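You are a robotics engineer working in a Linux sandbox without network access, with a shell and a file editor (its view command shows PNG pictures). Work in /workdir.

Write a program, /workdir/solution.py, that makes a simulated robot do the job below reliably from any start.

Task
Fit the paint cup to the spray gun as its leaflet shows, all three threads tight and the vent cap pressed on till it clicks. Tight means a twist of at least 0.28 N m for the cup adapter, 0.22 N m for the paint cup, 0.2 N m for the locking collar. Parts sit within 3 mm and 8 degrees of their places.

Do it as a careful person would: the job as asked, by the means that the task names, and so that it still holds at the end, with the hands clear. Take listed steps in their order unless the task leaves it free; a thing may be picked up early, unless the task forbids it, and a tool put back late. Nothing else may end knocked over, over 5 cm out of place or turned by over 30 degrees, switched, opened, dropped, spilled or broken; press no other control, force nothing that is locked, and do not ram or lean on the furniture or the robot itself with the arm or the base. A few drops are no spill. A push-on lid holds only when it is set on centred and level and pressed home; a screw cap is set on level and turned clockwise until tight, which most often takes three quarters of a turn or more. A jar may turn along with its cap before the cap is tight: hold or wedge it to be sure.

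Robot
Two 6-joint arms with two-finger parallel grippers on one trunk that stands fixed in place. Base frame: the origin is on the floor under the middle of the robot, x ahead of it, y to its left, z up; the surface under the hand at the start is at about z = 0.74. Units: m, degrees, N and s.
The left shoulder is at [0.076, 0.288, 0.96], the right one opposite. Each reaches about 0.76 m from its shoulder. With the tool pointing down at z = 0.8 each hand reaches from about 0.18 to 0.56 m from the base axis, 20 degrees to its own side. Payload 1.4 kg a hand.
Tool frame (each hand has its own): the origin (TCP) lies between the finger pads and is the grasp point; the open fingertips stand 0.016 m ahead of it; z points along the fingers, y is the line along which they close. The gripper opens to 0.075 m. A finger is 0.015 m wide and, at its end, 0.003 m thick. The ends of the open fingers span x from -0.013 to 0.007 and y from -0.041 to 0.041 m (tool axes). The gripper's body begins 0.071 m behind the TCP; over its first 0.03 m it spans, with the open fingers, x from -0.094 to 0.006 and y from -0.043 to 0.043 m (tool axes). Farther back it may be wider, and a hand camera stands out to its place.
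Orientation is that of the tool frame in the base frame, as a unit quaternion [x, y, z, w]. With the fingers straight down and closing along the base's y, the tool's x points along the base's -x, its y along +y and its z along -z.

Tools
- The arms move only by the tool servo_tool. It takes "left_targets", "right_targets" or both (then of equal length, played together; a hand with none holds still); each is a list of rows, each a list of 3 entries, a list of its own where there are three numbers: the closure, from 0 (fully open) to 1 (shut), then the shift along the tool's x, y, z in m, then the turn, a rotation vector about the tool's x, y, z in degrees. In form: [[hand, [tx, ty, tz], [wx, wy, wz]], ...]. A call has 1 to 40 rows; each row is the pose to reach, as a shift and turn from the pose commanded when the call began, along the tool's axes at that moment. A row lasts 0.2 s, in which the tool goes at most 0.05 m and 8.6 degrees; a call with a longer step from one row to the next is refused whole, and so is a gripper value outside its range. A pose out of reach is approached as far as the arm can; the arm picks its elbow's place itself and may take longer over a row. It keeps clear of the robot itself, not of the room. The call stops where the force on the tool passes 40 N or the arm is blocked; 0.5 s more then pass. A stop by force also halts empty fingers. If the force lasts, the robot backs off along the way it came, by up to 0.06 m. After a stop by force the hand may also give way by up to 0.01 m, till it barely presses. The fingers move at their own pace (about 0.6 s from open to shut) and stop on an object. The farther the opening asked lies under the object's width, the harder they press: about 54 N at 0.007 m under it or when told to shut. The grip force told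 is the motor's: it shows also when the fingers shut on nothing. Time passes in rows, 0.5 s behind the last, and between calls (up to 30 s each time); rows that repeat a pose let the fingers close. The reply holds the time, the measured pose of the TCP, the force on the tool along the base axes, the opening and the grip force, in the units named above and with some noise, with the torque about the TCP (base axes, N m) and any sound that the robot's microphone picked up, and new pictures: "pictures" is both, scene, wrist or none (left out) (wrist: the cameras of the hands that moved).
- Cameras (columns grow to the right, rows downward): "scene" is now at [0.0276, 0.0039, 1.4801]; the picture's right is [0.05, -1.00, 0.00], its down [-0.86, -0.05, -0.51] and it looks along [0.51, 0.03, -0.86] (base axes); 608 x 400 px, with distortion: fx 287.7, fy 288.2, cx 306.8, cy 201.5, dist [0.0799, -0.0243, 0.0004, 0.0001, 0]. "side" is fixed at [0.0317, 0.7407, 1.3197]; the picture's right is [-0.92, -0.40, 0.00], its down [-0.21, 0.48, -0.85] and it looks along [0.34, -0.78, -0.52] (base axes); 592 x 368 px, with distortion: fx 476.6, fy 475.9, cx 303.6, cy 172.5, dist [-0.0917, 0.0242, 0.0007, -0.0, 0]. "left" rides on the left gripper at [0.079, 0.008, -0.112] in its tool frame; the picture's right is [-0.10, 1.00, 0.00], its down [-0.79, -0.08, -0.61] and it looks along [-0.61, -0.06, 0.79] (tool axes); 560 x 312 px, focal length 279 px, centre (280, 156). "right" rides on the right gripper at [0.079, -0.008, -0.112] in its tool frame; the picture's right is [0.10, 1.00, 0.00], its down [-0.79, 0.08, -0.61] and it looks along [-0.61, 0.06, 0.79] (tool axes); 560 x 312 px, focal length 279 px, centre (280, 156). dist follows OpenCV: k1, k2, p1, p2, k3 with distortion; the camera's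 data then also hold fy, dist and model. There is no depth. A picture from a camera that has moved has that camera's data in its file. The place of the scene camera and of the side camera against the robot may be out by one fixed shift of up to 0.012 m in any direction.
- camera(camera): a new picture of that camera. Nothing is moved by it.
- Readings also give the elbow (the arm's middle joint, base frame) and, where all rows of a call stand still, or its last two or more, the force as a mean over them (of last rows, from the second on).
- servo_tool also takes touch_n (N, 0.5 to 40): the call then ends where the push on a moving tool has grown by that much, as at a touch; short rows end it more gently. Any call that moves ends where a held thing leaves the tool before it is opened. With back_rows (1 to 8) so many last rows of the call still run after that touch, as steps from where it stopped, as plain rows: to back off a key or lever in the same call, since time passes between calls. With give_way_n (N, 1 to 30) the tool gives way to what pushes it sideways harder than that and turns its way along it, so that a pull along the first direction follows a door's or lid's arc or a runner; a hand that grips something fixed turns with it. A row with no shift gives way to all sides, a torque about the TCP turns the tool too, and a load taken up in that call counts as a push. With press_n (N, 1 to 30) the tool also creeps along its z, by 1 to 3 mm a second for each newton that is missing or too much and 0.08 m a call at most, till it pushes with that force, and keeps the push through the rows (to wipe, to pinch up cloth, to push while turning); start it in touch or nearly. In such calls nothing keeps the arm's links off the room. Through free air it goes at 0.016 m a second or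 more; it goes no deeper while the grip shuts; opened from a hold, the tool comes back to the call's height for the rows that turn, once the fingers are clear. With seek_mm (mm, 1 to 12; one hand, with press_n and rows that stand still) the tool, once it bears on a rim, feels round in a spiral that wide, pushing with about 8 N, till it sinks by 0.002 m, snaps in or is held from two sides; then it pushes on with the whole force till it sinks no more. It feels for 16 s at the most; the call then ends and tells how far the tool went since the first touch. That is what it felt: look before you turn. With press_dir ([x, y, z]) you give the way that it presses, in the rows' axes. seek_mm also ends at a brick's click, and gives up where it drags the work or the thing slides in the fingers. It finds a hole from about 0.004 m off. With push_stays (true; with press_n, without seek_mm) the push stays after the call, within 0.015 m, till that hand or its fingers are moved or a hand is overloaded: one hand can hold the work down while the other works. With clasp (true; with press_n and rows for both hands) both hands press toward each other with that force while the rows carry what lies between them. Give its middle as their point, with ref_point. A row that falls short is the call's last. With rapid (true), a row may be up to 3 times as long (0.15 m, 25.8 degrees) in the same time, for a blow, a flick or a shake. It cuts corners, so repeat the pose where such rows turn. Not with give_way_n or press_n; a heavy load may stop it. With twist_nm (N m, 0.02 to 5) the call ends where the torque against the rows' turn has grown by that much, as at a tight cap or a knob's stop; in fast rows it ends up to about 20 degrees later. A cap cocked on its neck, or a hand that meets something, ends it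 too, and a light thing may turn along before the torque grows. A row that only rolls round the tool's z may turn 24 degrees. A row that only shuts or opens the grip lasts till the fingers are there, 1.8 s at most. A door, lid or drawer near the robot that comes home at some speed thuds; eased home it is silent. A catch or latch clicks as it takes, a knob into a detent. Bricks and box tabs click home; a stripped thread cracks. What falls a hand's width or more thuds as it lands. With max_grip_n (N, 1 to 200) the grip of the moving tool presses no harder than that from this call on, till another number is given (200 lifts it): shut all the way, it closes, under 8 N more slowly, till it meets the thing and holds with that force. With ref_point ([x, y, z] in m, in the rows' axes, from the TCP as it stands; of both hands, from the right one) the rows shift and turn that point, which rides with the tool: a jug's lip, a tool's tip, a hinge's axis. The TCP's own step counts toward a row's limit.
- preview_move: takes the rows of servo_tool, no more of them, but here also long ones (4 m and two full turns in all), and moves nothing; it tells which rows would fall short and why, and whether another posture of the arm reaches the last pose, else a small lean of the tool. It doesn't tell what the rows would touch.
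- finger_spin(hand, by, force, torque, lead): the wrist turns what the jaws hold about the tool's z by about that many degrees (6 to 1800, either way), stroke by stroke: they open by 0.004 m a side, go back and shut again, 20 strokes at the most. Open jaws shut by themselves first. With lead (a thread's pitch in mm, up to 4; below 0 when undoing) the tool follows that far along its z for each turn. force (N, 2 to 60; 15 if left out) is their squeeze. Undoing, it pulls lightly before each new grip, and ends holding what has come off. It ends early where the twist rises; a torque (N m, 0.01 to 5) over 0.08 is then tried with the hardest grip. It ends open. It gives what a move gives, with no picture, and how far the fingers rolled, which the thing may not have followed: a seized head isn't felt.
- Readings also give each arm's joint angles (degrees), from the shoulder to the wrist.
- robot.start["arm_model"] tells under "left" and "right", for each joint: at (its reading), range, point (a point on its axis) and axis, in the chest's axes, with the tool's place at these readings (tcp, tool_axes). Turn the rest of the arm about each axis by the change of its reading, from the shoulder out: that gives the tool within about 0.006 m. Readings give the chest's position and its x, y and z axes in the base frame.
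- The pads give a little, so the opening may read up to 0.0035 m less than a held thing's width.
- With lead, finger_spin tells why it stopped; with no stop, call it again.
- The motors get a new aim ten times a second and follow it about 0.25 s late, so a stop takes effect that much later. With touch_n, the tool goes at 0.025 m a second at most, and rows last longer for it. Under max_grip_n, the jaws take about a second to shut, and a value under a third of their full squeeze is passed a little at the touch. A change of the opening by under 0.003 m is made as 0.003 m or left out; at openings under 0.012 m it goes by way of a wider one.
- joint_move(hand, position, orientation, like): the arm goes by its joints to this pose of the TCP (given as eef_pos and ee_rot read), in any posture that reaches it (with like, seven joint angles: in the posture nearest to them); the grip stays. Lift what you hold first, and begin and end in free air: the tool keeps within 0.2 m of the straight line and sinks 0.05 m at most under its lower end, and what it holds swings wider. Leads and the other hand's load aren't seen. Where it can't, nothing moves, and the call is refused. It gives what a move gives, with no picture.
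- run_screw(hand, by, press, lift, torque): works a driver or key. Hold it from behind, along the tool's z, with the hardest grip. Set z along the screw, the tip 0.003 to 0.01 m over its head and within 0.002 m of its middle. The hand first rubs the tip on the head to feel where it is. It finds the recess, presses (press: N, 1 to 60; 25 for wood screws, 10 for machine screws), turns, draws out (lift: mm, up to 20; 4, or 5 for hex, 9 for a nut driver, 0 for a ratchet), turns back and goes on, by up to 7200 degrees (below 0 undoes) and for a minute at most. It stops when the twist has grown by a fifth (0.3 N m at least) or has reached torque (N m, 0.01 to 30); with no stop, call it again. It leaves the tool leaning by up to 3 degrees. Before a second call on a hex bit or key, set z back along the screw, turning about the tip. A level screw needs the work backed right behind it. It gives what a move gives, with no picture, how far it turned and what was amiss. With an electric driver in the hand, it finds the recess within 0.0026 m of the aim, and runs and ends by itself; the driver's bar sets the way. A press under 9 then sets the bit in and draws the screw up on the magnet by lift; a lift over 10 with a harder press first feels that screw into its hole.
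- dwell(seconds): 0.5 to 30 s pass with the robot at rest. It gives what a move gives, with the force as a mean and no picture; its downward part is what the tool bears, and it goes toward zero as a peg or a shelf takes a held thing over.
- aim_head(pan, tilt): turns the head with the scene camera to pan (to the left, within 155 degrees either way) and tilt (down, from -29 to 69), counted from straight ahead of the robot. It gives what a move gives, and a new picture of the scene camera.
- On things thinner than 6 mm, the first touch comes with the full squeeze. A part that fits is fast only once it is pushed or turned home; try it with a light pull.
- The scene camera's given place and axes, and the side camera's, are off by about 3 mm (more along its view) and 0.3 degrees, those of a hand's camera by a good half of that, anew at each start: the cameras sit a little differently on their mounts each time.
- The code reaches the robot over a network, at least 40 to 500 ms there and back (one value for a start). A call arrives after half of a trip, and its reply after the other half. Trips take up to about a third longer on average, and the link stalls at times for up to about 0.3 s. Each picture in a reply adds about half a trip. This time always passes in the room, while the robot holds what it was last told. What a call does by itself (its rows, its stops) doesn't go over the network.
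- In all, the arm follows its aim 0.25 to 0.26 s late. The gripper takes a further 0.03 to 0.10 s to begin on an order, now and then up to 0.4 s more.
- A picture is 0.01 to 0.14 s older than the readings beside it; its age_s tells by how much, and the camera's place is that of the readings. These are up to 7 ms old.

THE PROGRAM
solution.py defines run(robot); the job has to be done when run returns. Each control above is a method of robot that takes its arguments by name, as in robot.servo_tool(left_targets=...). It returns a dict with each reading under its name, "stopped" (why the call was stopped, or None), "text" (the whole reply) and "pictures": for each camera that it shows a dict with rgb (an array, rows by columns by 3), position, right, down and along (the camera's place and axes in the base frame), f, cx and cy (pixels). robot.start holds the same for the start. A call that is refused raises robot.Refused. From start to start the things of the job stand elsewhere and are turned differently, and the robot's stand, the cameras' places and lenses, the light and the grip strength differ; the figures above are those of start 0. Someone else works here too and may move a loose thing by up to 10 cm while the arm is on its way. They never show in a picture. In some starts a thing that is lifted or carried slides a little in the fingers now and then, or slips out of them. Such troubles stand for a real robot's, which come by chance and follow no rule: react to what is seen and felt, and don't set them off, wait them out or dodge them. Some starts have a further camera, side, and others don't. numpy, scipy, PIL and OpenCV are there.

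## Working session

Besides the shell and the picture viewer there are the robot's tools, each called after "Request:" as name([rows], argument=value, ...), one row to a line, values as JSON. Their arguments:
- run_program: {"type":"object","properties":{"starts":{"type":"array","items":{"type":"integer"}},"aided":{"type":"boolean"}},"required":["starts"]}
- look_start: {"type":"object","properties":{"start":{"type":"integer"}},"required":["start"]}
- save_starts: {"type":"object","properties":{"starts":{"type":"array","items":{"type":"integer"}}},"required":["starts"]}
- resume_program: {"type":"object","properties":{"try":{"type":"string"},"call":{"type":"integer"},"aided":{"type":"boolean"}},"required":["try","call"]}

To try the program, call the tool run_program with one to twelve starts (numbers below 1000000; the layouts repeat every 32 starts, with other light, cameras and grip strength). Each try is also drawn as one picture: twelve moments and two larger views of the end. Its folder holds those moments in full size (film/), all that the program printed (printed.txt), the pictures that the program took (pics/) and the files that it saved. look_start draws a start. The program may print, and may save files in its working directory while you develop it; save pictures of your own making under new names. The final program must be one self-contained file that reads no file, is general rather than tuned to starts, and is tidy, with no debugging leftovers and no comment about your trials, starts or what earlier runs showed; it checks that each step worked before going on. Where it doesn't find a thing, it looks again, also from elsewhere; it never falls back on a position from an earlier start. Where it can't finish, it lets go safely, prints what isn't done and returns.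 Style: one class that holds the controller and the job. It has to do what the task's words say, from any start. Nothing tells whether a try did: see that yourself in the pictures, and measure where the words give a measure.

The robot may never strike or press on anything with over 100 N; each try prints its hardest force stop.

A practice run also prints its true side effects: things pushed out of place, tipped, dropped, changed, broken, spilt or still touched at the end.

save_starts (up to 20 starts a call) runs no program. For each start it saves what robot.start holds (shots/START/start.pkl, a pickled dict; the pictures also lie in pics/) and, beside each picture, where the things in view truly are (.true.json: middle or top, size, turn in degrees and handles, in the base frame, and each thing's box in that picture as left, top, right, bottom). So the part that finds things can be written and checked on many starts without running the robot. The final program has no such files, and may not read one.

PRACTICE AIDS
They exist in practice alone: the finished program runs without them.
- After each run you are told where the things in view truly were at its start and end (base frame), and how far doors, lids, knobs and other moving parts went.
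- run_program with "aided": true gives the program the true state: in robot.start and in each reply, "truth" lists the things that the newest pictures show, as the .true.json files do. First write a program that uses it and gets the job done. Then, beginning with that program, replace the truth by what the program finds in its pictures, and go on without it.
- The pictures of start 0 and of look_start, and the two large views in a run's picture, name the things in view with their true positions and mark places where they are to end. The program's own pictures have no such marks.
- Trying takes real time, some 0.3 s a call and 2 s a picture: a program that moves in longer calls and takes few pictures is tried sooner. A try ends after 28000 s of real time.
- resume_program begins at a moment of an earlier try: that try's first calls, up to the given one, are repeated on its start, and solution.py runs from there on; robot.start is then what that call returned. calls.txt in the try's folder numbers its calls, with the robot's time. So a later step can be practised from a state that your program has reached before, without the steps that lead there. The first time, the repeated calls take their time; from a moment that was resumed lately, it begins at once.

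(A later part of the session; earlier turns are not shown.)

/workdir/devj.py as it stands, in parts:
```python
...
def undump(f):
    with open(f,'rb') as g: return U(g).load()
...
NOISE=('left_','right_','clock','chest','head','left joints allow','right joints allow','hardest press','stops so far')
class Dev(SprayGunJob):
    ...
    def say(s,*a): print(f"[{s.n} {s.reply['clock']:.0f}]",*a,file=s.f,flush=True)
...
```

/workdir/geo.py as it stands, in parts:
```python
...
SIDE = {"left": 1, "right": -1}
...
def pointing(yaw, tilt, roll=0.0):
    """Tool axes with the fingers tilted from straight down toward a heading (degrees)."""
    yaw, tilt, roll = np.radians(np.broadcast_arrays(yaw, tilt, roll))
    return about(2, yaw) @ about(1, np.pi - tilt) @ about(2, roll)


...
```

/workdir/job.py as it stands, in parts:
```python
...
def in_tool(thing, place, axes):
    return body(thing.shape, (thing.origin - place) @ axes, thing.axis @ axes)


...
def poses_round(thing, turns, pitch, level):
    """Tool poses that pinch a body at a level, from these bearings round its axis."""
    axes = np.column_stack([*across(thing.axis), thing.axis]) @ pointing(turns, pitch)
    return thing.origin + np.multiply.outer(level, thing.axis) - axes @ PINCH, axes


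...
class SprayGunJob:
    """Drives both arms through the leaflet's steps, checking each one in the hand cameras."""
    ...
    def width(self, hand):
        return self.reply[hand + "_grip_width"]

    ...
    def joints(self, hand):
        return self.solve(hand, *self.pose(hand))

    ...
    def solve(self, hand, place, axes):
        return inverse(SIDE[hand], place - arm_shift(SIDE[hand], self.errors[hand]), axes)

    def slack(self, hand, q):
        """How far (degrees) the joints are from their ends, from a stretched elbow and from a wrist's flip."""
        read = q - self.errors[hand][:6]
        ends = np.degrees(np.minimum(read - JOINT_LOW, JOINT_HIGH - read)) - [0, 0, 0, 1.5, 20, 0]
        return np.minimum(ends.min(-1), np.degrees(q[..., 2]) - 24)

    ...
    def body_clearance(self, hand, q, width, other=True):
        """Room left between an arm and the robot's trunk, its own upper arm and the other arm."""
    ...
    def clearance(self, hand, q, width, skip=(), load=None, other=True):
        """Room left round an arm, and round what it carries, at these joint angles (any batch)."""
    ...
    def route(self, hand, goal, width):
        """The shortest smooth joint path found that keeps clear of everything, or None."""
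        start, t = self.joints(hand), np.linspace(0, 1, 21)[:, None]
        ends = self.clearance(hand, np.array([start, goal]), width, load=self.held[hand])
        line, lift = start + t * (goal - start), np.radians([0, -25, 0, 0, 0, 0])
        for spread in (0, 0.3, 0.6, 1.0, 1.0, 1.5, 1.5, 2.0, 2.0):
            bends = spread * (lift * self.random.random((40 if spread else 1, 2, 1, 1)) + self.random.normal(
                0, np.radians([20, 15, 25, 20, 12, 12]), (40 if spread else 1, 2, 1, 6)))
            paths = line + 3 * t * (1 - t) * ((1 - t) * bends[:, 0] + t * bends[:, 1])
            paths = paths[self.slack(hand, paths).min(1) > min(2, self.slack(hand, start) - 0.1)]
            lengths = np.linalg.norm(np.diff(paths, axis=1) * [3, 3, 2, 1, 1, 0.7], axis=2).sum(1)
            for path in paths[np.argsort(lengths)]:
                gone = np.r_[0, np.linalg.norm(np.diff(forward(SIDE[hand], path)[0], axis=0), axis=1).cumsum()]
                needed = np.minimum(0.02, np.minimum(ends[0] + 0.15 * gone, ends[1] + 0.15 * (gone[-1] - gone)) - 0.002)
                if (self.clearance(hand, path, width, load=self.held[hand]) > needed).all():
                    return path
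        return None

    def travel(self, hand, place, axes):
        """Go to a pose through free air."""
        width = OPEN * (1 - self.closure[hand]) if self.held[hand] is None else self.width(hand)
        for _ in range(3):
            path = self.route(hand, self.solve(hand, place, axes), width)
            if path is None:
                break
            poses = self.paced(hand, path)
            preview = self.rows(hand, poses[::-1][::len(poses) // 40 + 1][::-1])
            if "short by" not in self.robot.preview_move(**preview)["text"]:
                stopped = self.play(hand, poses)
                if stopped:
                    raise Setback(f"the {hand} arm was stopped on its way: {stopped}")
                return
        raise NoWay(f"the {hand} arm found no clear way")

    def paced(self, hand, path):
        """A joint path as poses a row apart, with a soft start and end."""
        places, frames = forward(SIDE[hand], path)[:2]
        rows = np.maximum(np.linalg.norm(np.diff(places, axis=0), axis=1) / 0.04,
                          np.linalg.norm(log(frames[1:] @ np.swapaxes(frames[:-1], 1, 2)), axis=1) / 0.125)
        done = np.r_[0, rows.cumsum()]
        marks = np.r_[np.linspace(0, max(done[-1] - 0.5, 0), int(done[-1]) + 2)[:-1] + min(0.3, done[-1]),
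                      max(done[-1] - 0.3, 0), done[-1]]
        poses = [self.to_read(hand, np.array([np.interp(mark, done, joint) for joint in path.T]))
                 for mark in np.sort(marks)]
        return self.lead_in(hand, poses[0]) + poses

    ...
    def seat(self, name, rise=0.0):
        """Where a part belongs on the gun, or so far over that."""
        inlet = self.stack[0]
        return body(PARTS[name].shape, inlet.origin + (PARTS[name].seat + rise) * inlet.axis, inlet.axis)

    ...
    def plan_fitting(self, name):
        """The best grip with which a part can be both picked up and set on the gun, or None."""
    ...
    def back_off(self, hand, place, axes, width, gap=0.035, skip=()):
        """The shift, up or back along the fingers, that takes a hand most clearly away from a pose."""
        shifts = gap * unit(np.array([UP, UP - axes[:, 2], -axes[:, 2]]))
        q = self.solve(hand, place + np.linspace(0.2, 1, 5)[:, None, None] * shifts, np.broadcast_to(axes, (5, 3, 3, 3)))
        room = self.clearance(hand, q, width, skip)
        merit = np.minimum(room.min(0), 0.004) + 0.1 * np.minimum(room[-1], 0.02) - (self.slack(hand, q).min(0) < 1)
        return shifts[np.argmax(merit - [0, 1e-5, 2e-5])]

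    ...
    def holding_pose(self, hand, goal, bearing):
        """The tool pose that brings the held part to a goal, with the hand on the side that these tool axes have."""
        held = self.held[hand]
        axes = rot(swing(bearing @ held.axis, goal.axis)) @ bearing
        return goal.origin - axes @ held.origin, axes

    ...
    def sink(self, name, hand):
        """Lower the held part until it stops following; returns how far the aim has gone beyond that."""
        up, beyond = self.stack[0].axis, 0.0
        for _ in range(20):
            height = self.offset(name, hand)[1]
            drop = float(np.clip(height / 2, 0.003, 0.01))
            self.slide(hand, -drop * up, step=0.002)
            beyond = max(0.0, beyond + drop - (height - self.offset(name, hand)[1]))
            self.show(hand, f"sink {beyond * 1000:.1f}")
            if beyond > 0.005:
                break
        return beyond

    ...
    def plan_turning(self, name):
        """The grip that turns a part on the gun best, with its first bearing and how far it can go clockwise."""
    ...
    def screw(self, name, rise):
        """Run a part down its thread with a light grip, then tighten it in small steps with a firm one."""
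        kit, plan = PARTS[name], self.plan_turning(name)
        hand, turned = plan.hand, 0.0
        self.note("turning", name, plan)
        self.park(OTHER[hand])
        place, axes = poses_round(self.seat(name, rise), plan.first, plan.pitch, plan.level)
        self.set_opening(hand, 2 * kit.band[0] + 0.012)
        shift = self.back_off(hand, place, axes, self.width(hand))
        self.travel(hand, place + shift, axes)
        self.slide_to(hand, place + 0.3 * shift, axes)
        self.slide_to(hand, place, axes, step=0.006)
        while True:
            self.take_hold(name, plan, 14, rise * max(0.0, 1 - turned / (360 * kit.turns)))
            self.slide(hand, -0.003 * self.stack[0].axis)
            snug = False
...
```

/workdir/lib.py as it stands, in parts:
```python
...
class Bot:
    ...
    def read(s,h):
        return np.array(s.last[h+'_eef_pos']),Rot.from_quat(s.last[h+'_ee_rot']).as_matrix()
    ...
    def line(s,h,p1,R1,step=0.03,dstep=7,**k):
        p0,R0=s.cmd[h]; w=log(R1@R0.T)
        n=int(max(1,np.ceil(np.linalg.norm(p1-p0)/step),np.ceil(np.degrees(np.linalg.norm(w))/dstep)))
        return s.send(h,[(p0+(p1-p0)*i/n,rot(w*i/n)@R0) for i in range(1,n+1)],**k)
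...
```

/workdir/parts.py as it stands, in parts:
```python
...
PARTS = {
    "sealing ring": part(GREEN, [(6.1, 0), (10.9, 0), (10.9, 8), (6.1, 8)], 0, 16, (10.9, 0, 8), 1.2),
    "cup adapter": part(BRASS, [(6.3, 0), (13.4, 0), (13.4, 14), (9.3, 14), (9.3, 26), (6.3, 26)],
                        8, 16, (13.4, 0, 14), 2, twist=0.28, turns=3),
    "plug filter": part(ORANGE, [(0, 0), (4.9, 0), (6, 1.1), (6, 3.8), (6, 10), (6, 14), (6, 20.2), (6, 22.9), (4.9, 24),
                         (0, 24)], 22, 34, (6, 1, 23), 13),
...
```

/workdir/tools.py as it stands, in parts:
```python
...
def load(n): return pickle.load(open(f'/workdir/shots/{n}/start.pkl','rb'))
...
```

```bash
cd /workdir && cat devj.py ex9.py b.sh sm.sh lg.sh t5.py tools.py; cat dv.py | head -80
```

```text
from job import *
import pickle, os, json, copy, time
from PIL import Image
np.set_printoptions(precision=1,suppress=True,linewidth=200)
def truth_body(name,t,axis=UP):
    sh=PARTS[name].shape; return body(sh,np.array(t['centre'])-sh.middle*np.array(axis),axis)
def leaflet_block(t):
    x,y,z=t['centre']; ax=about(2,np.radians(t['yaw']+90)); foot=np.array([x,y,0.74])-ax@[0.0965,0,0]
    return box((0,-0.21,0),(0.05,0.21,0.3),foot,ax@about(1,np.radians(27)))
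def draw(view,things,nudge=0,size=240,others=(),half=None,at=None):
    t=things[0]; at=middle(t) if at is None else at; c=project(view,at+nudge); half=(half or t.shape.reach*1.15)*view.focal[0]/max(0.05,(at-view.eye)@view.axes[:,2])*(1+0.25*np.linalg.norm((c-view.centre)/view.focal)); s=size/2/half
    M=np.array([[-s,0,size/2+s*c[0]],[0,-s,size/2+s*c[1]]]) if view.camera in SIDE else np.array([[s,0,size/2-s*c[0]],[0,s,size/2-s*c[1]]])
    im=cv2.warpAffine(view.rgb,M,(size,size),flags=cv2.INTER_CUBIC); im=(255*(im/255.)**0.7).astype(np.uint8)
    for t in things:
        e=seen_outline(t,view,[o for o in list(things)+list(others) if o is not t]); uv=(project(view,t.origin+e.points+nudge))@M[:,:2].T+M[:,2]
        for p,r in zip(uv,e.rim): cv2.circle(im,(int(round(p[0]*8)),int(round(p[1]*8))),5,(255,0,255) if r else (0,255,255),-1,8,3)
    return im
def sheet(ims,n=6,name='/workdir/tmp/m.png'):
    ims=list(ims)
    if not ims: return
    while len(ims)%n: ims.append(ims[0]*0)
    Image.fromarray(np.vstack([np.hstack(ims[i:i+n]) for i in range(0,len(ims),n)])).save(name)
SHAPES={'boss':BOSS,'spigot':SPIGOT,**{k:v.shape for k,v in PARTS.items()}}
class P(pickle.Pickler):
    def persistent_id(s,o):
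        if isinstance(o,Record):
            for k,v in SHAPES.items():
                if o is v: return k
class U(pickle.Unpickler):
    def persistent_load(s,k): return SHAPES[k]
def dump(o,f):
    with open(f,'wb') as g: P(g).dump(o)
def undump(f):
    with open(f,'rb') as g: return U(g).load()
def revive(v):
    v.image=cv2.GaussianBlur(v.rgb.astype(np.float32),(0,0),0.6); v.maps={}; return v
NOISE=('left_','right_','clock','chest','head','left joints allow','right joints allow','hardest press','stops so far')
class Dev(SprayGunJob):
    def __init__(s,robot):
        super().__init__(robot); s.T={}; s.n=0; s.ims=[]; s.views=[]; s.calls=[]; s.f=open('log.txt','w'); s.truth(); s.tag=''
    def truth(s):
        for t in s.reply.get('truth',[]): s.T[t['name']]=t
    def say(s,*a): print(f"[{s.n} {s.reply['clock']:.0f}]",*a,file=s.f,flush=True)
    def call(s,c,**k):
        r=super().call(c,**k); s.n+=1; s.truth(); s.calls.append((c,k,{a:b for a,b in r.items() if a!='pictures'},dict(s.aim)))
        t=[l for l in r['text'].split('\n') if l.strip() and not l.startswith(NOISE)]
        if c!='camera' and t: s.say('   >',' | '.join(t)[:400])
        return r
    def view(s,c,p):
        v=super().view(c,p); v.eye0=v.eye; w=copy.copy(v); w.stack=[copy.copy(t) for t in s.stack]; w.held={h:t and s.in_hand(h) for h,t in s.held.items()}; del w.image,w.maps; w.T=dict(s.T); w.n=s.n; w.tag=s.tag; w.state=copy.deepcopy([(k,t.origin,t.axis) for k,t in s.loose.items()]); s.views.append(w); return v
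    def pic(s,im,text):
        cv2.putText(im,text,(2,12),0,0.42,(255,255,0)); s.ims.append(im)
    def note(s,what,name,*a):
        if what=='before':
            g=a[0]; s.say(what,name,'sup %.2f n %d'%(g.support,g.seen),'moved',(g.pivot-g.first_pivot)*1000,'vs truth',(g.pivot-s.T[name]['centre'])*1000 if name in s.T else '')
        elif what=='line':
            gs,vs,h=a; t=gs[1].things[0]; top=s.stack[-1]; names=list(PARTS); i=names.index(name); ref=np.array(s.T[names[i-1]]['centre'] if i else np.add(s.T['spray gun']['centre'],[0,0.017,0.054]))
            e=((middle(t)-middle(top))-(np.array(s.T[name]['centre'])-ref))*1000
            s.say(what,name,'sup %.2f %.2f n %d %d'%(gs[0].support,gs[1].support,gs[0].seen,gs[1].seen),'vs truth',e,'ax',np.degrees(s.stack[0].axis[:2]),np.degrees(t.axis[:2]),'nudge',[np.round((v.eye-v.eye0)*1000,1).tolist() for v in vs[1:]],'az',[int(np.degrees(np.arctan2(*(t.origin-v.eye)[1::-1]))) for v in vs],'inlet',s.stack[0].origin*1000)
            for v in vs: s.pic(draw(v,gs[1].things+s.stack,at=gs[1].things[0].origin,half=max(0.025,gs[1].things[0].shape.reach*1.2)),f'{s.n} {name}')
        else: s.say(what,name,*a)
    def show(s,h,tag=''):
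        p,R=s.read_pose(h); r=s.reply; x=''
        if s.held[h] is not None and getattr(s,'name',None): x=(s.in_hand(h).origin-s.seat(s.name).origin)*1000
        s.say(tag,'part',x,'tcp',s.pose(h)[0]*1000,'lag',(p-s.aim[h][0])*1000,'F',r[h+'_ft_force'],'T',r[h+'_torque'],'w',r[h+'_grip_width'],r[h+'_finger_force'])
    def tr(s,name):
        t,g=s.T[name],s.T['spray gun']; s.say('   truth',name,'foot',(np.array(t['centre'])-[g['centre'][0],g['centre'][1],0.861+PARTS[name].shape.middle])*1000,'yaw',t['yaw'],'tilt',t['tilt'],'gun',g['centre'],g['yaw'],g['tilt'])
    def checkpoint(s,**extra):
        dump(({k:v for k,v in vars(s).items() if k not in('robot','reply','ims','views','calls','f')},extra),f'cp{s.n}.pkl'); s.say('CHECKPOINT',s.n,list(extra))
    def restore(s,f):
        d,extra=undump(f); vars(s).update(d); return extra
    def close(s):
        dump(s.views,'views.pkl'); pickle.dump(s.calls,open('calls.pkl','wb'))
        for i in range(0,len(s.ims),24): sheet(s.ims[i:i+24],6,f'sheet{i//24}.png')
    def setup(s):
        g=np.array(s.T['spray gun']['centre']); s.set_gun(body(BOSS,[g[0],g[1]+0.016,0.863]),0); s.blocks.append(leaflet_block(s.T.get('spray gun leaflet',dict(centre=[g[0]+0.25,g[1],0],yaw=-90))))
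        vs=s.calibrate(); bl=leaflet_block(s.T['spray gun leaflet'])
        def multi(things,vs,lean):
            t=things[0]; near=sorted([v for v in vs if len(seen_outline(t,v).points)>0.7*seen_outline(t,v).whole],key=lambda v:np.linalg.norm(v.eye-t.origin))[:4]
            search(things,near,0.01); gr=group(things,0.003,lean); fit([gr],near); return gr
        b=multi(s.stack,vs,0.5); s.say('inlet',b.support,(b.things[0].origin-g)*1000); s.set_gun(b.things[0],0); s.blocks.append(bl)
        for k in PARTS:
            b=multi([truth_body(k,s.T[k])],vs,1); s.say(k,'%.2f'%b.support,(b.pivot-s.T[k]['centre'])*1000); s.loose[k]=b.things[0]
from devj import *
def run(robot):
    j=Dev(robot)
    try:
        j.setup(); j.checkpoint()
        for name in list(PARTS):
            j.name=name; kit=PARTS[name]
            g=j.plan_fitting(name); h=g.hand; j.say(name,h,g.pitch,g.lowest,len(g.turns))
            j.park(OTHER[h]); ok=j.pick(name,g); j.show(h,f'picked {ok}')
            if not ok: break
            j.bring(name,g); j.checkpoint(g=g,name=name)
            if not j.enter(name,h): break
            beyond=j.sink(name,h); rise=j.offset(name,h)[1]
            j.look(h); j.show(h,'end'); j.tr(name); j.checkpoint(g=g,name=name,beyond=beyond)
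            if name=='vent cap': j.say('click',j.press_home(name,h))
            j.let_go(h,name); j.stack.append(j.seat(name,rise*bool(kit.twist))); j.withdraw(h)
            if kit.twist: j.stack.pop(); j.screw(name,rise); j.stack.append(j.seat(name))
            j.look(h,OTHER[h]); j.tr(name); j.checkpoint(name=name)
        for h in SIDE: j.park(h)
    finally: j.close()
#!/bin/bash
cd /workdir; ./build.sh geo.py slf.py vis.py parts.py $( [ -f det.py ] && echo det.py ) job.py devj.py "$@"
#!/bin/bash
# summary of a run
./lg.sh $1 ${2:-37} ${3:-9999} 220 | grep -v "hover\|sink\|shut\|before\|  truth\|  more" | sed -E 's/ T \[[^]]*\]//; s/ nudge.*//; s/ lag \[[^]]*\]//; s/namespace//; s/np.float64//g' | awk '{ if ($3=="dab"||$3=="turn"||$3=="tight"||$3=="snug"||$3=="press") { s=$0; sub(/^\[[0-9]+ [0-9]+\] /,"",s); if ($3!="press") sub(/ F \[.*/,"",s); sub(/ w 0.*/,"",s); sub(/ part ?/,"",s); printf "%s | ", s; nl=1 } else { if (nl) print ""; nl=0; print substr($0,1,170) } }'; echo
#!/bin/bash
# compact log: lg.sh run [from] [to]
awk -v a=${2:-0} -v b=${3:-99999} '{n=substr($1,2)+0; if(n>=a&&n<=b) print}' runs/$1/log.txt | sed -E 's/ tcp \[[^]]*\]//; s/ +/ /g; s/\[ /[/g; s/, / /g; s/ off \[0. 0. 0.\] ang 0.0//' | grep -v CHECKPOINT | cut -c1-${4:-190}
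from devj import *
from tools import load,truth
class R:
    def __init__(s,n): s.start=load(n)
def offline(n):
    j=SprayGunJob(R(n)); T=truth(n); g=T['spray gun']['centre']; j.set_gun(body(BOSS,[g[0],g[1]+0.0168,0.863]),0); j.blocks.append(leaflet_block(T.get('spray gun leaflet',dict(centre=[g[0]+0.25,g[1],0],yaw=-90)))); j.T=T; return j
if __name__=='__main__':
  seen=set()
  for n in range(32):
    j=offline(n); g=tuple(j.T['spray gun']['centre'][:2])
    if g in seen: continue
    seen.add(g); out=[]
    for k in PARTS:
        if PARTS[k].twist: t=time.time(); p=j.plan_turning(k); out.append(f'{p.hand[0]} p{p.pitch} arc{p.arc} lv{p.level*1000:.0f}')
        j.stack.append(j.seat(k))
    print(n,g,out,'%.1fs'%(time.time()-t))
import pickle, json, numpy as np, cv2
from PIL import Image
def load(n): return pickle.load(open(f'/workdir/shots/{n}/start.pkl','rb'))
def truth(n):
    T={}
    import glob
    for f in glob.glob(f'/workdir/shots/{n}/pics/*.true.json'):
        for t in json.load(open(f))['things']: T[t['name']]=t
    return T
def save(name,img,s=1):
    if s!=1: img=cv2.resize(img,None,fx=s,fy=s,interpolation=cv2.INTER_CUBIC)
    Image.fromarray(img).save('/workdir/tmp/'+name+'.png')
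from dev import *
from vis import *
import prof
def mkview(v):
    hs=[]
    for h in HANDS:
        p,R=v['poses'][h]
        if h==v['h']:
            # own hand follows the corrected camera
            Rm=np.array([[-0.79,-0.10*SG[h],-0.61],[-0.08*SG[h],1,-0.06*SG[h]],[-0.61,0,0.79]])[:,[1,0,2]]; Rm=Rot.from_matrix(Rm).as_matrix()
            R=v['Rc']@Rm.T; p=v['tc']-R@[0.079,0.008*SG[h],-0.112]
        hs.append((p,R,v['w'][h]))
    return Record(rgb=v['rgb'],image=cv2.GaussianBlur(v['rgb'].astype(np.float32),(0,0),0.6),eye=v['tc'],axes=v['Rc'],focal=np.array([F,F]),centre=C,dist=None,hands=hs,hand=v['h'],T=v['T'],tag=v['tag'])
def draw(view,things,nudge=0,size=240,others=(),half=None):
    t=things[0]; c=project(view,middle(t))+nudge; half=half or t.shape.reach*1.15*view.focal[0]/((middle(t)-view.eye)@view.axes[:,2])*(1+0.25*np.linalg.norm((c-view.centre)/view.focal)); s=size/2/half
    M=np.array([[-s,0,size/2+s*c[0]],[0,-s,size/2+s*c[1]]]) if view.dist is None else np.array([[s,0,size/2-s*c[0]],[0,s,size/2-s*c[1]]])
    im=cv2.warpAffine(view.rgb,M,(size,size),flags=cv2.INTER_CUBIC); im=(255*(im/255.)**0.7).astype(np.uint8)
    for t in things:
        e=seen_outline(t,view,[o for o in list(things)+list(others) if o is not t]); uv=(project(view,t.origin+e.points)+nudge)@M[:,:2].T+M[:,2]
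        for p,r in zip(uv,e.rim): cv2.circle(im,(int(round(p[0]*8)),int(round(p[1]*8))),6,(255,0,255) if r else (0,255,255),-1,8,3)
    return im
def sheet(ims,n=6,name='m'):
    ims=list(ims)
    while len(ims)%n: ims.append(ims[0]*0)
    save(name,np.vstack([np.hstack(ims[i:i+n]) for i in range(0,len(ims),n)]))
```

```bash
cd /workdir && ls runs | tail -8; for s in 4 31 15 17; do echo "=== $s"; ./sm.sh 018_start$s | cut -c1-1500; tail -12 runs/018_start$s/printed.txt | cut -c1-160; done
```

```text
016_start4
017_start31
017_start33
017_start4
018_start15
018_start17
018_start31
018_start4
=== 4
[43 102] picked True part [64.7 111.7 -90.1] F [-0.4 0.0 -0.6] w 0.0201 22.0
[50 123] line sealing ring sup 0.64 0.68 n 275 155 vs truth [-0.5 -0.3 0.6] ax [0.1 0.1] [0.7 0.3]
dab 0[-0.5 0.1 12.1] | 
[58 136] end part [-0.1 -0.1 5.2] F [-0.7 0.7 0.5] w 0.0201 22.2
[58 136] truth sealing ring foot [0. 17. 7.] yaw 170.0 tilt 2 gun [0.397 0.036 0.817] -90.0 0
[62 141] truth sealing ring foot [0. 17. 2.] yaw 170.0 tilt 0 gun [0.397 0.036 0.817] -90.0 0
[62 141] cup adapter left 45.0 0.0020000000000000347 33
[69 159] picked True part [-5.5 97.6 -99.2] F [1.0 -0.2 -2.0] w 0.0258 23.2
[76 178] line cup adapter sup 0.67 0.66 n 414 279 vs truth [-0.2 0.1 0.2] ax [0.3 -0. ] [0.5 -0.1]
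dab 0[1.9 0.3 6.5] | 
[81 187] more part [1.2 0.3 2.8] F [-2.0 0.1 2.0] w 0.0258 23.5
[84 191] end part [1.7 -0.8 2.5] F [-2.8 2.3 6.3] w 0.0258 22.9
[84 191] truth cup adapter foot [1. 18. 13.] yaw 149.0 tilt 0 gun [0.397 0.035 0.817] -90.0 0
[87 195] turning cup adapter (hand='left' pitch=10 level=(0.009124383761741794) first=(50.0) arc=165 merit=(11.036475576713087))

  File "<frozen runpy>", line 88, in _run_code
  File "solution.py", line 1386, in run
    if kit.twist: j.stack.pop(); j.screw(name,rise); j.stack.append(j.seat(name))
                                 ~~~~~~~^^^^^^^^^^^
  File "solution.py", line 1242, in screw
    self.travel(hand, place + shift, axes)
    ~~~~~~~~~~~^^^^^^^^^^^^^^^^^^^^^^^^^^^
  File "solution.py", line 894, in travel
    raise NoWay(f"the {hand} arm found no clear way")
<run_path>.NoWay: the left arm found no clear way
=== 31
[46 84] picked True part [7.5 -109.4 -90.1] F [1.2 -2.1 -1.0] w 0.0203 21.8
[53 102] line sealing ring sup 0.50 0.57 n 256 165 vs truth [0. -0.4 -0.2] ax [0.1 0.1] [2.1 -0.4]
dab 0[0.5 -0.2 15.6] | 
[58 110] more part [0.5 -0.5 14.2] F [-0.3 -0.1 1.2] w 0.0203 20.9
dab 1[0.2 0. 11.9] | 
[65 118] end part [0.3 -0.3 -0. ] F [0.2 -0.9 3.3] w 0.0203 22.2
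[65 118] truth sealing ring foot [0. 17. 2.] yaw 97.0 tilt 3 gun [0.397 0.036 0.817] -90.0 0
[69 122] truth sealing ring foot [0. 17. 2.] yaw 97.0 tilt 0 gun [0.397 0.036 0.817] -90.0 0
[69 122] cup adapter left 0.0 0.002000000000000034 48
[79 138] picked True part [-45.1 -119.1 -96.1] F [-0.4 -0.8 -0.2] w 0.0259 27.5
[86 151] line cup adapter sup 0.57 0.58 n 250 323 vs truth [-0.3 -0.6 0.3] ax [0. 0.2] [0.9 -2. ]
dab 0[0.3 -0.8 5.7] | 
[94 162] end part [-0.2 -0.4 2.8] F [-1.0 -1.0 4.1] w 0.0259 26.8
[94 162] truth cup adapter foot [-1. 17. 13.] yaw -131.0 tilt 1 gun [0.397 0.036 0.817] -91.0 1
[97 165] turning cup adapter (hand='left' pitch=0 level=(0.008000000000000035) first=(40.0) arc=200 merit=(12.044109816118151))
turn 200 tw 0.02 | turn 400 tw 0.03 | turn 601 tw 0.05 | turn 801 tw 0.04 | turn 1001 tw 0.05 | 
[148 278] > stopped in row 12 (left hand): the torque grew by the amount asked; the commanded pose is now the measured one
turn 1088 tw -0.05 | snug False tw 0.05 | 
[151 281] > stopped in row 2 (left hand): the torque grew by the amount asked; the commanded pose is now the measured one
turn 1094 tw -0.11 | snug True tw 0.11 | tight 2.8 tw 0.17 | tight 5.9 tw 0.17 | tight 9.8 tw 0.30 | tight 11.3 tw 0.26 | tight 13.5 tw 0.30 | tight 15.4 tw 0.29 | tight 16.9 tw 0.31 | tight 19.2 tw 0.34 | tight 20.1 tw 0.33 | tight 21.6 tw 0.36 | tight 23.2 tw 0.38 | tight 24.8 tw 0.35 | tight 26.3 tw 0.34 | tight 27.7 tw 0.36 | tight 29.4 tw 0.37 | tight 30.5 tw 0.40 | tight 31.6 tw 0.46 | 
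[208 341] truth cup adapter foot [0. 18. 10.] yaw -151.0 tilt 0 gun [0.397 0.036 0.817] -90.0 0
[208 341] plug filter left 0.0 0.01299999999999999 41
[215 353] picked True part [-135.3 341.8 -105.2] F [0.3 -0.5 -0.8] w 0.0113 23.4
[222 370] line plug filter sup 0.55 0.52 n 459 195 vs truth [0.6 0.7 1.7] ax [0.1 -0.1] [-1. 0.6]
dab 0[0.7 -0.6 9.7] | 
[229 378] end part [0.5 -1. 1.1] F [0.2 0.2 3.7] w 0.0113 22.8
[229 378] truth plug filter foot [0. 17. 24.] yaw -106.0 tilt 0 gun [0.397 0.036 0.817] -90.0 0
[233 382] truth plug filter foot [0. 17. 24.] yaw -106.0 tilt 0 gun [0.397 0.036 0.817] -90.0 0
[233 382] paint cup left 10.0 0.026000000000000006 43
[243 403] picked True part [86.3 26. -112.4] F [-2.3 1.0 0.0] w 0.0504 26.9
[250 417] line paint cup sup 0.56 0.58 n 407 595 vs truth [0.5 -0.5 0.3] ax [0.4 -0.2] [0.7 -0.1]
dab 0[0.3 -0.5 11.8] | dab 1[0.4 -0.3 11.7] | dab 2[-0.4 0. 9.2] | 
[260 431] end part [-0.1 0.3 3.4] F [0.5 -0.3 3.7] w 0.0502 27.0
[260 431] truth paint cup foot [-1. 18. 28.] yaw 107.0 tilt 0 gun [0.397 0.036 0.817] -90.0 0
[263 434] turning paint cup (hand='left' pitch=5 level=(0.05058725838778408) first=(45.0) arc=200 merit=(12.356609816118151))

  File "<frozen runpy>", line 88, in _run_code
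  File "solution.py", line 1386, in run
    if kit.twist: j.stack.pop(); j.screw(name,rise); j.stack.append(j.seat(name))
                                 ~~~~~~~^^^^^^^^^^^
  File "solution.py", line 1242, in screw
    self.travel(hand, place + shift, axes)
    ~~~~~~~~~~~^^^^^^^^^^^^^^^^^^^^^^^^^^^
  File "solution.py", line 894, in travel
    raise NoWay(f"the {hand} arm found no clear way")
<run_path>.NoWay: the left arm found no clear way
=== 15
[46 79] picked True part [84.6 -83.5 -92.8] F [1.5 0.5 -1.7] w 0.0201 22.2
[53 94] line sealing ring sup 0.58 0.66 n 344 177 vs truth [0.5 0.5 0.4] ax [0.3 0.1] [-0.2 -0.1]
dab 0[1.4 1. 15.9] | dab 1[1.6 1.1 16. ] | dab 2[2. 1.3 16.1] | dab 3[1.2 -1. 14.2] | dab 4[0.1 0.1 14.4] | dab 5[-0.1 -0.5 12.4] | 
[67 117] end part [0.9 0.8 -0.2] F [-0.7 -0.5 4.1] w 0.0201 22.3
[67 117] truth sealing ring foot [0. 18. 2.] yaw 80.0 tilt 1 gun [0.497 0.086 0.817] -90.0 0
[71 121] truth sealing ring foot [0. 18. 2.] yaw 80.0 tilt 0 gun [0.497 0.086 0.817] -90.0 0
[71 121] cup adapter left 15.0 0.0020000000000000365 28
[78 134] picked True part [-77.7 147.1 -95. ] F [1.1 -0.1 -0.3] w 0.0261 22.4
[85 149] line cup adapter sup 0.65 0.73 n 372 243 vs truth [0.6 1.1 0.4] ax [0.2 -0. ] [1. -0.1]
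dab 0[-0.6 -0.5 6.5] | 
[90 156] more part [-1. -0.3 3.7] F [1.1 0.0 0.7] w 0.0261 22.4
[93 159] end part [-1. 0. 3.] F [1.4 -0.1 1.4] w 0.0261 21.8
[93 159] truth cup adapter foot [-1. 17. 13.] yaw -125.0 tilt 1 gun [0.497 0.086 0.817] -91.0 1
[96 162] turning cup adapter (hand='left' pitch=15 level=(0.009607288273452093) first=(50.0) arc=150 merit=(10.597059673629849))

  File "<frozen runpy>", line 88, in _run_code
  File "solution.py", line 1386, in run
    if kit.twist: j.stack.pop(); j.screw(name,rise); j.stack.append(j.seat(name))
                                 ~~~~~~~^^^^^^^^^^^
  File "solution.py", line 1242, in screw
    self.travel(hand, place + shift, axes)
    ~~~~~~~~~~~^^^^^^^^^^^^^^^^^^^^^^^^^^^
  File "solution.py", line 894, in travel
    raise NoWay(f"the {hand} arm found no clear way")
<run_path>.NoWay: the left arm found no clear way
=== 17
[46 87] picked True part [-12.9 87.8 -90.2] F [1.1 -1.2 -1.6] w 0.0202 21.6
[53 104] line sealing ring sup 0.59 0.69 n 327 180 vs truth [-0.8 0.2 0. ] ax [0.2 -0. ] [0.7 0.2]
dab 0[3. -3.2 15.9] | dab 1[3. -1.1 16. ] | dab 2[-0.4 0.7 12.7] | 
[65 123] end part [0.6 0. -0.1] F [-2.3 1.8 5.5] w 0.0202 22.0
[65 123] truth sealing ring foot [1. 18. 2.] yaw -153.0 tilt 2 gun [0.447 -0.015 0.817] -90.0 0
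[69 127] truth sealing ring foot [1. 18. 2.] yaw -153.0 tilt 0 gun [0.447 -0.015 0.817] -90.0 0
[69 127] cup adapter left 0.0 0.002000000000000034 18
[79 145] picked True part [98.2 194. -89.6] F [0.6 0.2 -1.4] w 0.0265 23.0

  File "<frozen runpy>", line 88, in _run_code
  File "solution.py", line 1380, in run
    j.bring(name,g); j.checkpoint(g=g,name=name)
    ~~~~~~~^^^^^^^^
  File "solution.py", line 1115, in bring
    self.travel(hand, *self.holding_pose(hand, self.seat(name, over + 0.010), bearing))
    ~~~~~~~~~~~^^^^^^^^^^^^^^^^^^^^^^^^^^^^^^^^^^^^^^^^^^^^^^^^^^^^^^^^^^^^^^^^^^^^^^^^
  File "solution.py", line 894, in travel
    raise NoWay(f"the {hand} arm found no clear way")
<run_path>.NoWay: the left arm found no clear way
```

View /workdir/start0/pics/000_scene.png

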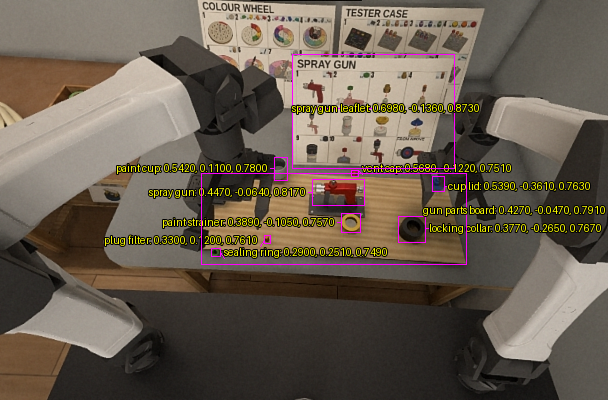

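View /workdir/start0/pics/000_side.png

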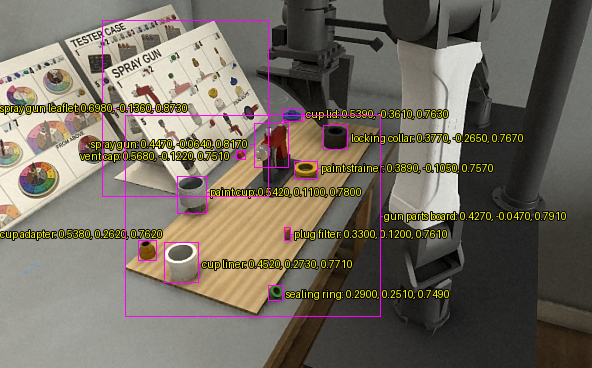

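```bash
cd /workdir && ls runs/018_start4 runs/018_start17; cat > t9.py <<'EOF'
from devj import *
import sys,glob
class R:
    def __init__(s,start): s.start=start
def at(run,cp,n=None):
    calls=pickle.load(open(f'runs/{run}/calls.pkl','rb')); c=calls[-1] if n is None else calls[n-1]
    j=SprayGunJob(R(c[2])); d,extra=undump(f'runs/{run}/cp{cp}.pkl'); vars(j).update(d); j.aim=c[3]; j.reply=c[2]; j.note=lambda *a:None; j.show=lambda *a:None
    return j,extra,calls
if __name__=='__main__':
    j,ex,calls=at('018_start4',84); name='cup adapter'; j.held['left']=None; rise=0.0025
    kit=PARTS[name]; plan=j.plan_turning(name); hand=plan.hand; print(plan)
    place, axes = poses_round(j.seat(name, rise), plan.first, plan.pitch, plan.level)
    shift = j.back_off(hand, place, axes, j.width(hand)); goal=j.solve(hand,place+shift,axes)
    print(shift,np.degrees(goal),np.degrees(j.joints(hand)),j.slack(hand,goal),j.slack(hand,j.joints(hand)))
    print(j.clearance(hand,np.array([j.joints(hand),goal]),j.width(hand)),j.body_clearance(hand,np.array([j.joints(hand),goal]),j.width(hand)),j.body_clearance(hand,np.array([j.joints(hand),goal]),j.width(hand),False))
    print(j.route(hand,goal,j.width(hand)) is not None)
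    print(np.degrees(j.errors[hand][:6]))
EOF
python3 t9.py; tail -20 runs/018_start4/calls.txt | cut -c1-200
```

```text
runs/018_start17:
calls.pkl
calls.txt
cp36.pkl
cp47.pkl
cp65.pkl
cp69.pkl
film
film.png
log.txt
pics
printed.txt
sheet0.png
solution.py
views.pkl

runs/018_start4:
calls.pkl
calls.txt
cp36.pkl
cp44.pkl
cp58.pkl
cp62.pkl
cp70.pkl
cp84.pkl
film
film.png
log.txt
pics
printed.txt
sheet0.png
solution.py
views.pkl
namespace(hand='left', pitch=10, level=np.float64(0.009124383761741794), first=np.float64(50.0), arc=165, merit=np.float64(11.036475576713087))
[0. 0. 0.] [32.7 41.9 58.9 78.2 99.8 82.6] [ 30.5   5.6 123.9   4.6  79.8 -10.2] 0.374814787290932 51.012929680836166
[0. 0.] [0.1 0.2] [0.1 0.2]
False
[-0.3 -0.6 -0.1 -7.9 -0.6  3.8]
101 169.2 s servo_tool
102 170.3 s servo_tool
103 171.3 s preview_move
104 175.4 s servo_tool
105 176.6 s servo_tool
106 177.9 s servo_tool
107 179.4 s servo_tool
108 181.0 s servo_tool
109 182.7 s servo_tool
110 185.2 s servo_tool
111 187.0 s servo_tool
112 188.3 s servo_tool
113 189.6 s servo_tool
114 190.8 s servo_tool
115 192.1 s servo_tool
116 193.8 s servo_tool
117 195.2 s servo_tool
118 195.9 s preview_move
119 199.2 s servo_tool
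120 200.3 s servo_tool
```

```bash
cd /workdir && cat > t10.py <<'EOF'
from t9 import *
np.set_printoptions(precision=4)
j,ex,calls=at('018_start17',69); name='cup adapter'
j2,_,_=at('018_start17',69,69); grip=j2.plan_fitting(name); hand=grip.hand; kit=PARTS[name]
print(grip)
held = in_tool(j.loose.pop(name), grip.place,grip.axes); j.held[hand]=held
top = max(j.stack, key=lambda thing: thing.origin[2] + thing.shape.high)
over = (top.origin - j.stack[0].origin) @ top.axis + top.shape.high - kit.seat
good = grip.turns[grip.slacks >= min(grip.slacks.max() - 2, 15)]
bearings = poses_round(j.seat(name), good, grip.pitch, grip.level)[1]
bearing = bearings[np.argmax(bearings[:, :, 1] @ pointing(-45 * SIDE[hand], 0)[:, 1])]
place,axes=j.holding_pose(hand, j.seat(name, over + 0.010), bearing)
goal=j.solve(hand,place,axes)
print(np.degrees(goal),np.degrees(j.joints(hand)),j.slack(hand,goal),j.slack(hand,j.joints(hand)))
print(j.clearance(hand,np.array([j.joints(hand),goal]),j.width(hand),load=held),j.body_clearance(hand,np.array([j.joints(hand),goal]),j.width(hand)))
for i in range(5): print(j.route(hand,goal,j.width(hand)) is not None)
EOF
python3 t10.py; tail -5 runs/018_start17/calls.txt
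```

```text
namespace(hand='left', place=array([0.5443, 0.1954, 0.763 ]), axes=array([[-0.6428, -0.766 ,  0.0013],
       [-0.766 ,  0.6428,  0.002 ],
       [-0.0024,  0.0003, -1.    ]]), pitch=np.float64(0.0), level=np.float64(0.008000000000000035), lowest=np.float64(0.002000000000000034), opening=np.float64(0.0468), merit=np.float64(5.841059221097779), turns=array([ 40.,  45.,  50.,  55.,  60.,  65.,  70.,  75.,  80., 205., 210., 215., 220., 225., 230., 235., 240., 245.]), slacks=array([ 4.5151,  6.0611,  7.4383,  8.6832,  9.8175, 10.8554, 11.8065, 12.3443,  7.1659,  3.4616,  8.6074, 11.051 , 10.0311,  8.9169,  7.6955,  6.347 ,  4.8387,  3.1116]), total=np.float64(7.564013055570882))
[  44.619    46.1961   56.1384   77.7897   89.9056 -100.3811] [ 8.5269 59.9559 55.5911 64.4863 90.028  58.3397] 13.714876722921014 27.991537617913412
[0.0285 0.0101] [0.201  0.1297]
True
True
True
True
True
105 143.6 s servo_tool
106 144.9 s servo_tool
107 145.1 s preview_move
108 145.3 s preview_move
109 145.5 s preview_move
```

```bash
cd /workdir && ./lg.sh 018_start4 50 62; ./lg.sh 018_start4 76 87; ./lg.sh 018_start31 145 205 | grep -v "^\S* \S* > dwell" | cut -c1-170 | head -50
```

```text
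[50 123] line sealing ring sup 0.64 0.68 n 275 155 vs truth [-0.5 -0.3 0.6] ax [0.1 0.1] [0.7 0.3] nudge [[0.5 -1.0 0.8] [0.4 -2.3 1.1]] az [-49 38 109] inlet [395.2 51.2 861.5]
[51 125] hover part [-0.7 -0.2 19.8] lag [-0.1 0.7 3.1] F [-0.3 0.4 -0.4] T [-0.02 0.0 0.01] w 0.0201 22.3
[52 126] hover part [0.5 -0.5 15.2] lag [0.3 0.3 0.3] F [0.9 -0.7 -0.5] T [0.0 0.01 0.02] w 0.0201 21.9
[53 128] hover part [-0.3 -0.4 15.6] lag [0.2 -0.1 -2.1] F [0.7 -0.5 0.4] T [-0.03 0.0 0.02] w 0.0201 22.1
[54 130] dab 0 part [-0.5 0.1 12.1] lag [-0.3 0.2 -1. ] F [1.1 -0.9 0.9] T [0.02 0.01 0.01] w 0.0201 22.4
[55 132] sink 1.3 part [-0.7 -0.3 7.4] lag [-0.5 -0.1 0.1] F [2.3 -1.7 0.8] T [0.01 0.01 -0.01] w 0.0201 22.4
[56 133] sink 2.7 part [-0.7 -0.6 5.1] lag [-0.5 -0.5 1.6] F [-1.6 1.8 -0.5] T [-0.04 -0.04 0.01] w 0.0201 22.4
[57 135] sink 5.8 part [0. -0.1 5.2] lag [0.1 0. 4.6] F [-0.1 -0.1 0.0] T [0.01 -0.02 0.0] w 0.0201 22.8
[58 136] end part [-0.1 -0.1 5.2] lag [0. 0. 4.6] F [-0.7 0.7 0.5] T [-0.03 0.0 0.02] w 0.0201 22.2
[58 136] truth sealing ring foot [0. 17. 7.] yaw 170.0 tilt 2 gun [0.397 0.036 0.817] -90.0 0
[62 141] truth sealing ring foot [0. 17. 2.] yaw 170.0 tilt 0 gun [0.397 0.036 0.817] -90.0 0
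[62 141] cup adapter left 45.0 0.0020000000000000347 33
[76 178] line cup adapter sup 0.67 0.66 n 414 279 vs truth [-0.2 0.1 0.2] ax [0.3 -0. ] [0.5 -0.1] nudge [[-1.1 0.3 0.4] [-1.1 -2.3 0.9]] az [-48 85 13] inlet [394.6 51.6 861.1]
[77 179] hover part [-0.4 0.1 12.2] lag [-3.6 2.3 -3.9] F [0.9 -0.1 -0.3] T [0.01 0.02 0.03] w 0.0258 23.1
[78 181] hover part [1.1 -0.7 13.2] lag [-2.6 1.6 -1. ] F [-0.1 0.1 0.0] T [-0.01 0.02 0.02] w 0.0258 22.9
[79 183] hover part [0.3 -0.1 10.6] lag [-2.4 1.4 -0.4] F [0.3 0.0 -0.3] T [0.0 0.04 0.01] w 0.0258 23.1
[80 185] dab 0 part [1.9 0.3 6.5] lag [-0.8 1.7 2.8] F [-1.4 0.7 2.3] T [0.0 0.02 0.02] w 0.0258 23.5
[81 187] more part [1.2 0.3 2.8] lag [-1.4 1.8 2.2] F [-2.0 0.1 2.0] T [-0.03 0.12 0.03] w 0.0258 23.5
[82 188] sink 2.8 part [1. -0.4 2.7] lag [-1.5 1.2 4.9] F [-2.1 2.6 5.5] T [-0.07 0.04 0.05] w 0.0258 22.3
[83 190] sink 5.6 part [1.7 -0.8 2.4] lag [-0.9 0.6 7.4] F [-4.6 4.0 8.7] T [-0.09 -0.08 0.02] w 0.0258 23.1
[84 191] end part [1.7 -0.8 2.5] lag [-0.9 0.6 7.5] F [-2.8 2.3 6.3] T [-0.05 -0.04 0.01] w 0.0258 22.9
[84 191] truth cup adapter foot [1. 18. 13.] yaw 149.0 tilt 0 gun [0.397 0.035 0.817] -90.0 0
[87 195] turning cup adapter namespace(hand='left' pitch=10 level=np.float64(0.009124383761741794) first=np.float64(50.0) arc=165 merit=np.float64(11.036475576713087))
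[148 278] > stopped in row 12 (left hand): the torque grew by the amount asked; the commanded pose is now the measured one
[148 278] turn 1088 tw -0.05 part lag [0. 0. 0.] F [0.3 0.4 -0.1] T [-0.05 0.04 -0.05] w 0.0263 11.4
[150 280] snug False tw 0.05 part lag [0.6 -0.7 0.2] F [0.2 0.5 -0.9] T [-0.02 0.0 0.05] w 0.0261 11.2
[151 281] > stopped in row 2 (left hand): the torque grew by the amount asked; the commanded pose is now the measured one
[151 281] turn 1094 tw -0.11 part lag [0. 0. 0.] F [-0.4 1.1 0.8] T [-0.01 0.04 -0.11] w 0.0261 10.9
[153 284] snug True tw 0.11 part lag [0.6 -0.8 0. ] F [0.8 1.1 -0.1] T [0.01 -0.03 0.11] w 0.0259 10.3
[161 294] tight 2.8 tw 0.17 part lag [0.1 -0.7 -0.2] F [-2.0 0.1 -0.3] T [0.06 0.0 0.17] w 0.0257 54.9
[162 294] tight 5.9 tw 0.17 part lag [-0.2 -0.8 0.2] F [-0.5 -1.3 -0.4] T [0.08 0.11 0.17] w 0.0256 55.5
[163 295] tight 9.8 tw 0.30 part lag [0.5 -0.6 0.6] F [1.3 -1.9 -1.0] T [0.21 0.11 0.3] w 0.0256 55.6
[164 296] tight 11.3 tw 0.26 part lag [-0.1 -1. 0.2] F [-0.3 0.1 -0.3] T [0.11 0.14 0.26] w 0.0256 55.3
[165 297] tight 13.5 tw 0.30 part lag [0.2 -0.8 0.1] F [-0.9 0.1 -0.7] T [0.0 0.09 0.3] w 0.0256 55.3
[166 298] tight 15.4 tw 0.29 part lag [0.2 -1. 0.1] F [-0.9 -0.3 0.1] T [0.08 0.15 0.29] w 0.0256 55.1
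[167 299] tight 16.9 tw 0.31 part lag [0.5 -1. 0.1] F [-0.7 -0.7 0.3] T [0.01 0.14 0.31] w 0.0256 54.9
[171 303] tight 19.2 tw 0.34 part lag [0.7 -1.1 0.2] F [-0.4 -0.6 -0.2] T [-0.03 0.08 0.31] w 0.0256 55.1
[172 304] tight 20.1 tw 0.33 part lag [0.9 -1.2 0.5] F [2.8 -1.9 0.1] T [0.09 0.2 0.32] w 0.0256 54.9
[176 308] tight 21.6 tw 0.36 part lag [0.9 -1.1 0.3] F [-0.4 -0.9 0.1] T [-0.02 0.11 0.32] w 0.0256 54.8
[180 312] tight 23.2 tw 0.38 part lag [0.8 -1.2 0.5] F [0.5 -0.1 0.1] T [-0.01 0.08 0.35] w 0.0256 54.9
[184 316] tight 24.8 tw 0.35 part lag [0.9 -1.2 0.5] F [0.0 -0.5 -0.4] T [-0.1 0.2 0.32] w 0.0256 55.1
[188 321] tight 26.3 tw 0.34 part lag [0.9 -1.1 0.3] F [0.2 -1.0 0.0] T [-0.01 0.17 0.31] w 0.0256 55.3
[192 325] tight 27.7 tw 0.36 part lag [1.1 -1.1 0.3] F [0.1 0.4 0.1] T [0.08 0.16 0.3] w 0.0256 54.6
[196 329] tight 29.4 tw 0.37 part lag [1.3 -1.2 0.3] F [0.2 -1.3 0.5] T [0.08 0.18 0.3] w 0.0256 54.9
[200 333] tight 30.5 tw 0.40 part lag [1.5 -1.1 0.4] F [-0.2 -1.0 -1.4] T [0.13 0.1 0.36] w 0.0256 54.9
[204 338] tight 31.6 tw 0.46 part lag [1.5 -1.1 0.3] F [-1.0 1.1 0.5] T [0.11 0.06 0.39] w 0.0256 54.8
```

```bash
cd /workdir && python3 - <<'EOF'
import re
s=open('job.py').read()
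s=s.replace("""            paths = paths[self.slack(hand, paths).min(1) > min(2, self.slack(hand, start) - 0.1)]
""","""            paths = paths[self.slack(hand, paths).min(1) > min(2, self.slack(hand, line[::20]).min() - 0.1)]
""")
s=s.replace("""            if "short by" not in self.robot.preview_move(**preview)["text"]:
""","""            if "short by" not in self.preview(preview):
""")
s=s.replace("""    def paced(self, hand, path):""","""    def preview(self, rows):
        return self.robot.preview_move(**rows)["text"]

    def paced(self, hand, path):""")
s=s.replace("""        place, axes = poses_round(self.seat(name, rise), plan.first, plan.pitch, plan.level)
        self.set_opening""","""        place, axes = poses_round(self.seat(name, rise), plan.first - plan.arc / 2, plan.pitch, plan.level)
        self.set_opening""")
s=s.replace("""            if beyond > 0.005:
                break""","""            if beyond > 0.01 or (beyond > 0.004 and self.reply[hand + "_ft_force"] @ up > 3):
                break""")
open('job.py','w').write(s)
s=open('devj.py').read()
s=s.replace("""    def view(s,c,p):""","""    def preview(s,rows):
        t=super().preview(rows); s.n+=1; s.calls.append(('preview',rows,dict(s.calls[-1][2] if s.calls else {}),dict(s.aim)))
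        if 'short by' in t: s.say('   PREVIEW',' | '.join(l for l in t.split('\\n') if l.strip() and not l.startswith(NOISE))[:500])
        return t
    def view(s,c,p):""")
open('devj.py','w').write(s)
EOF
./b.sh ex9.py; wc -l solution.py
```

```text
1396 solution.py
```

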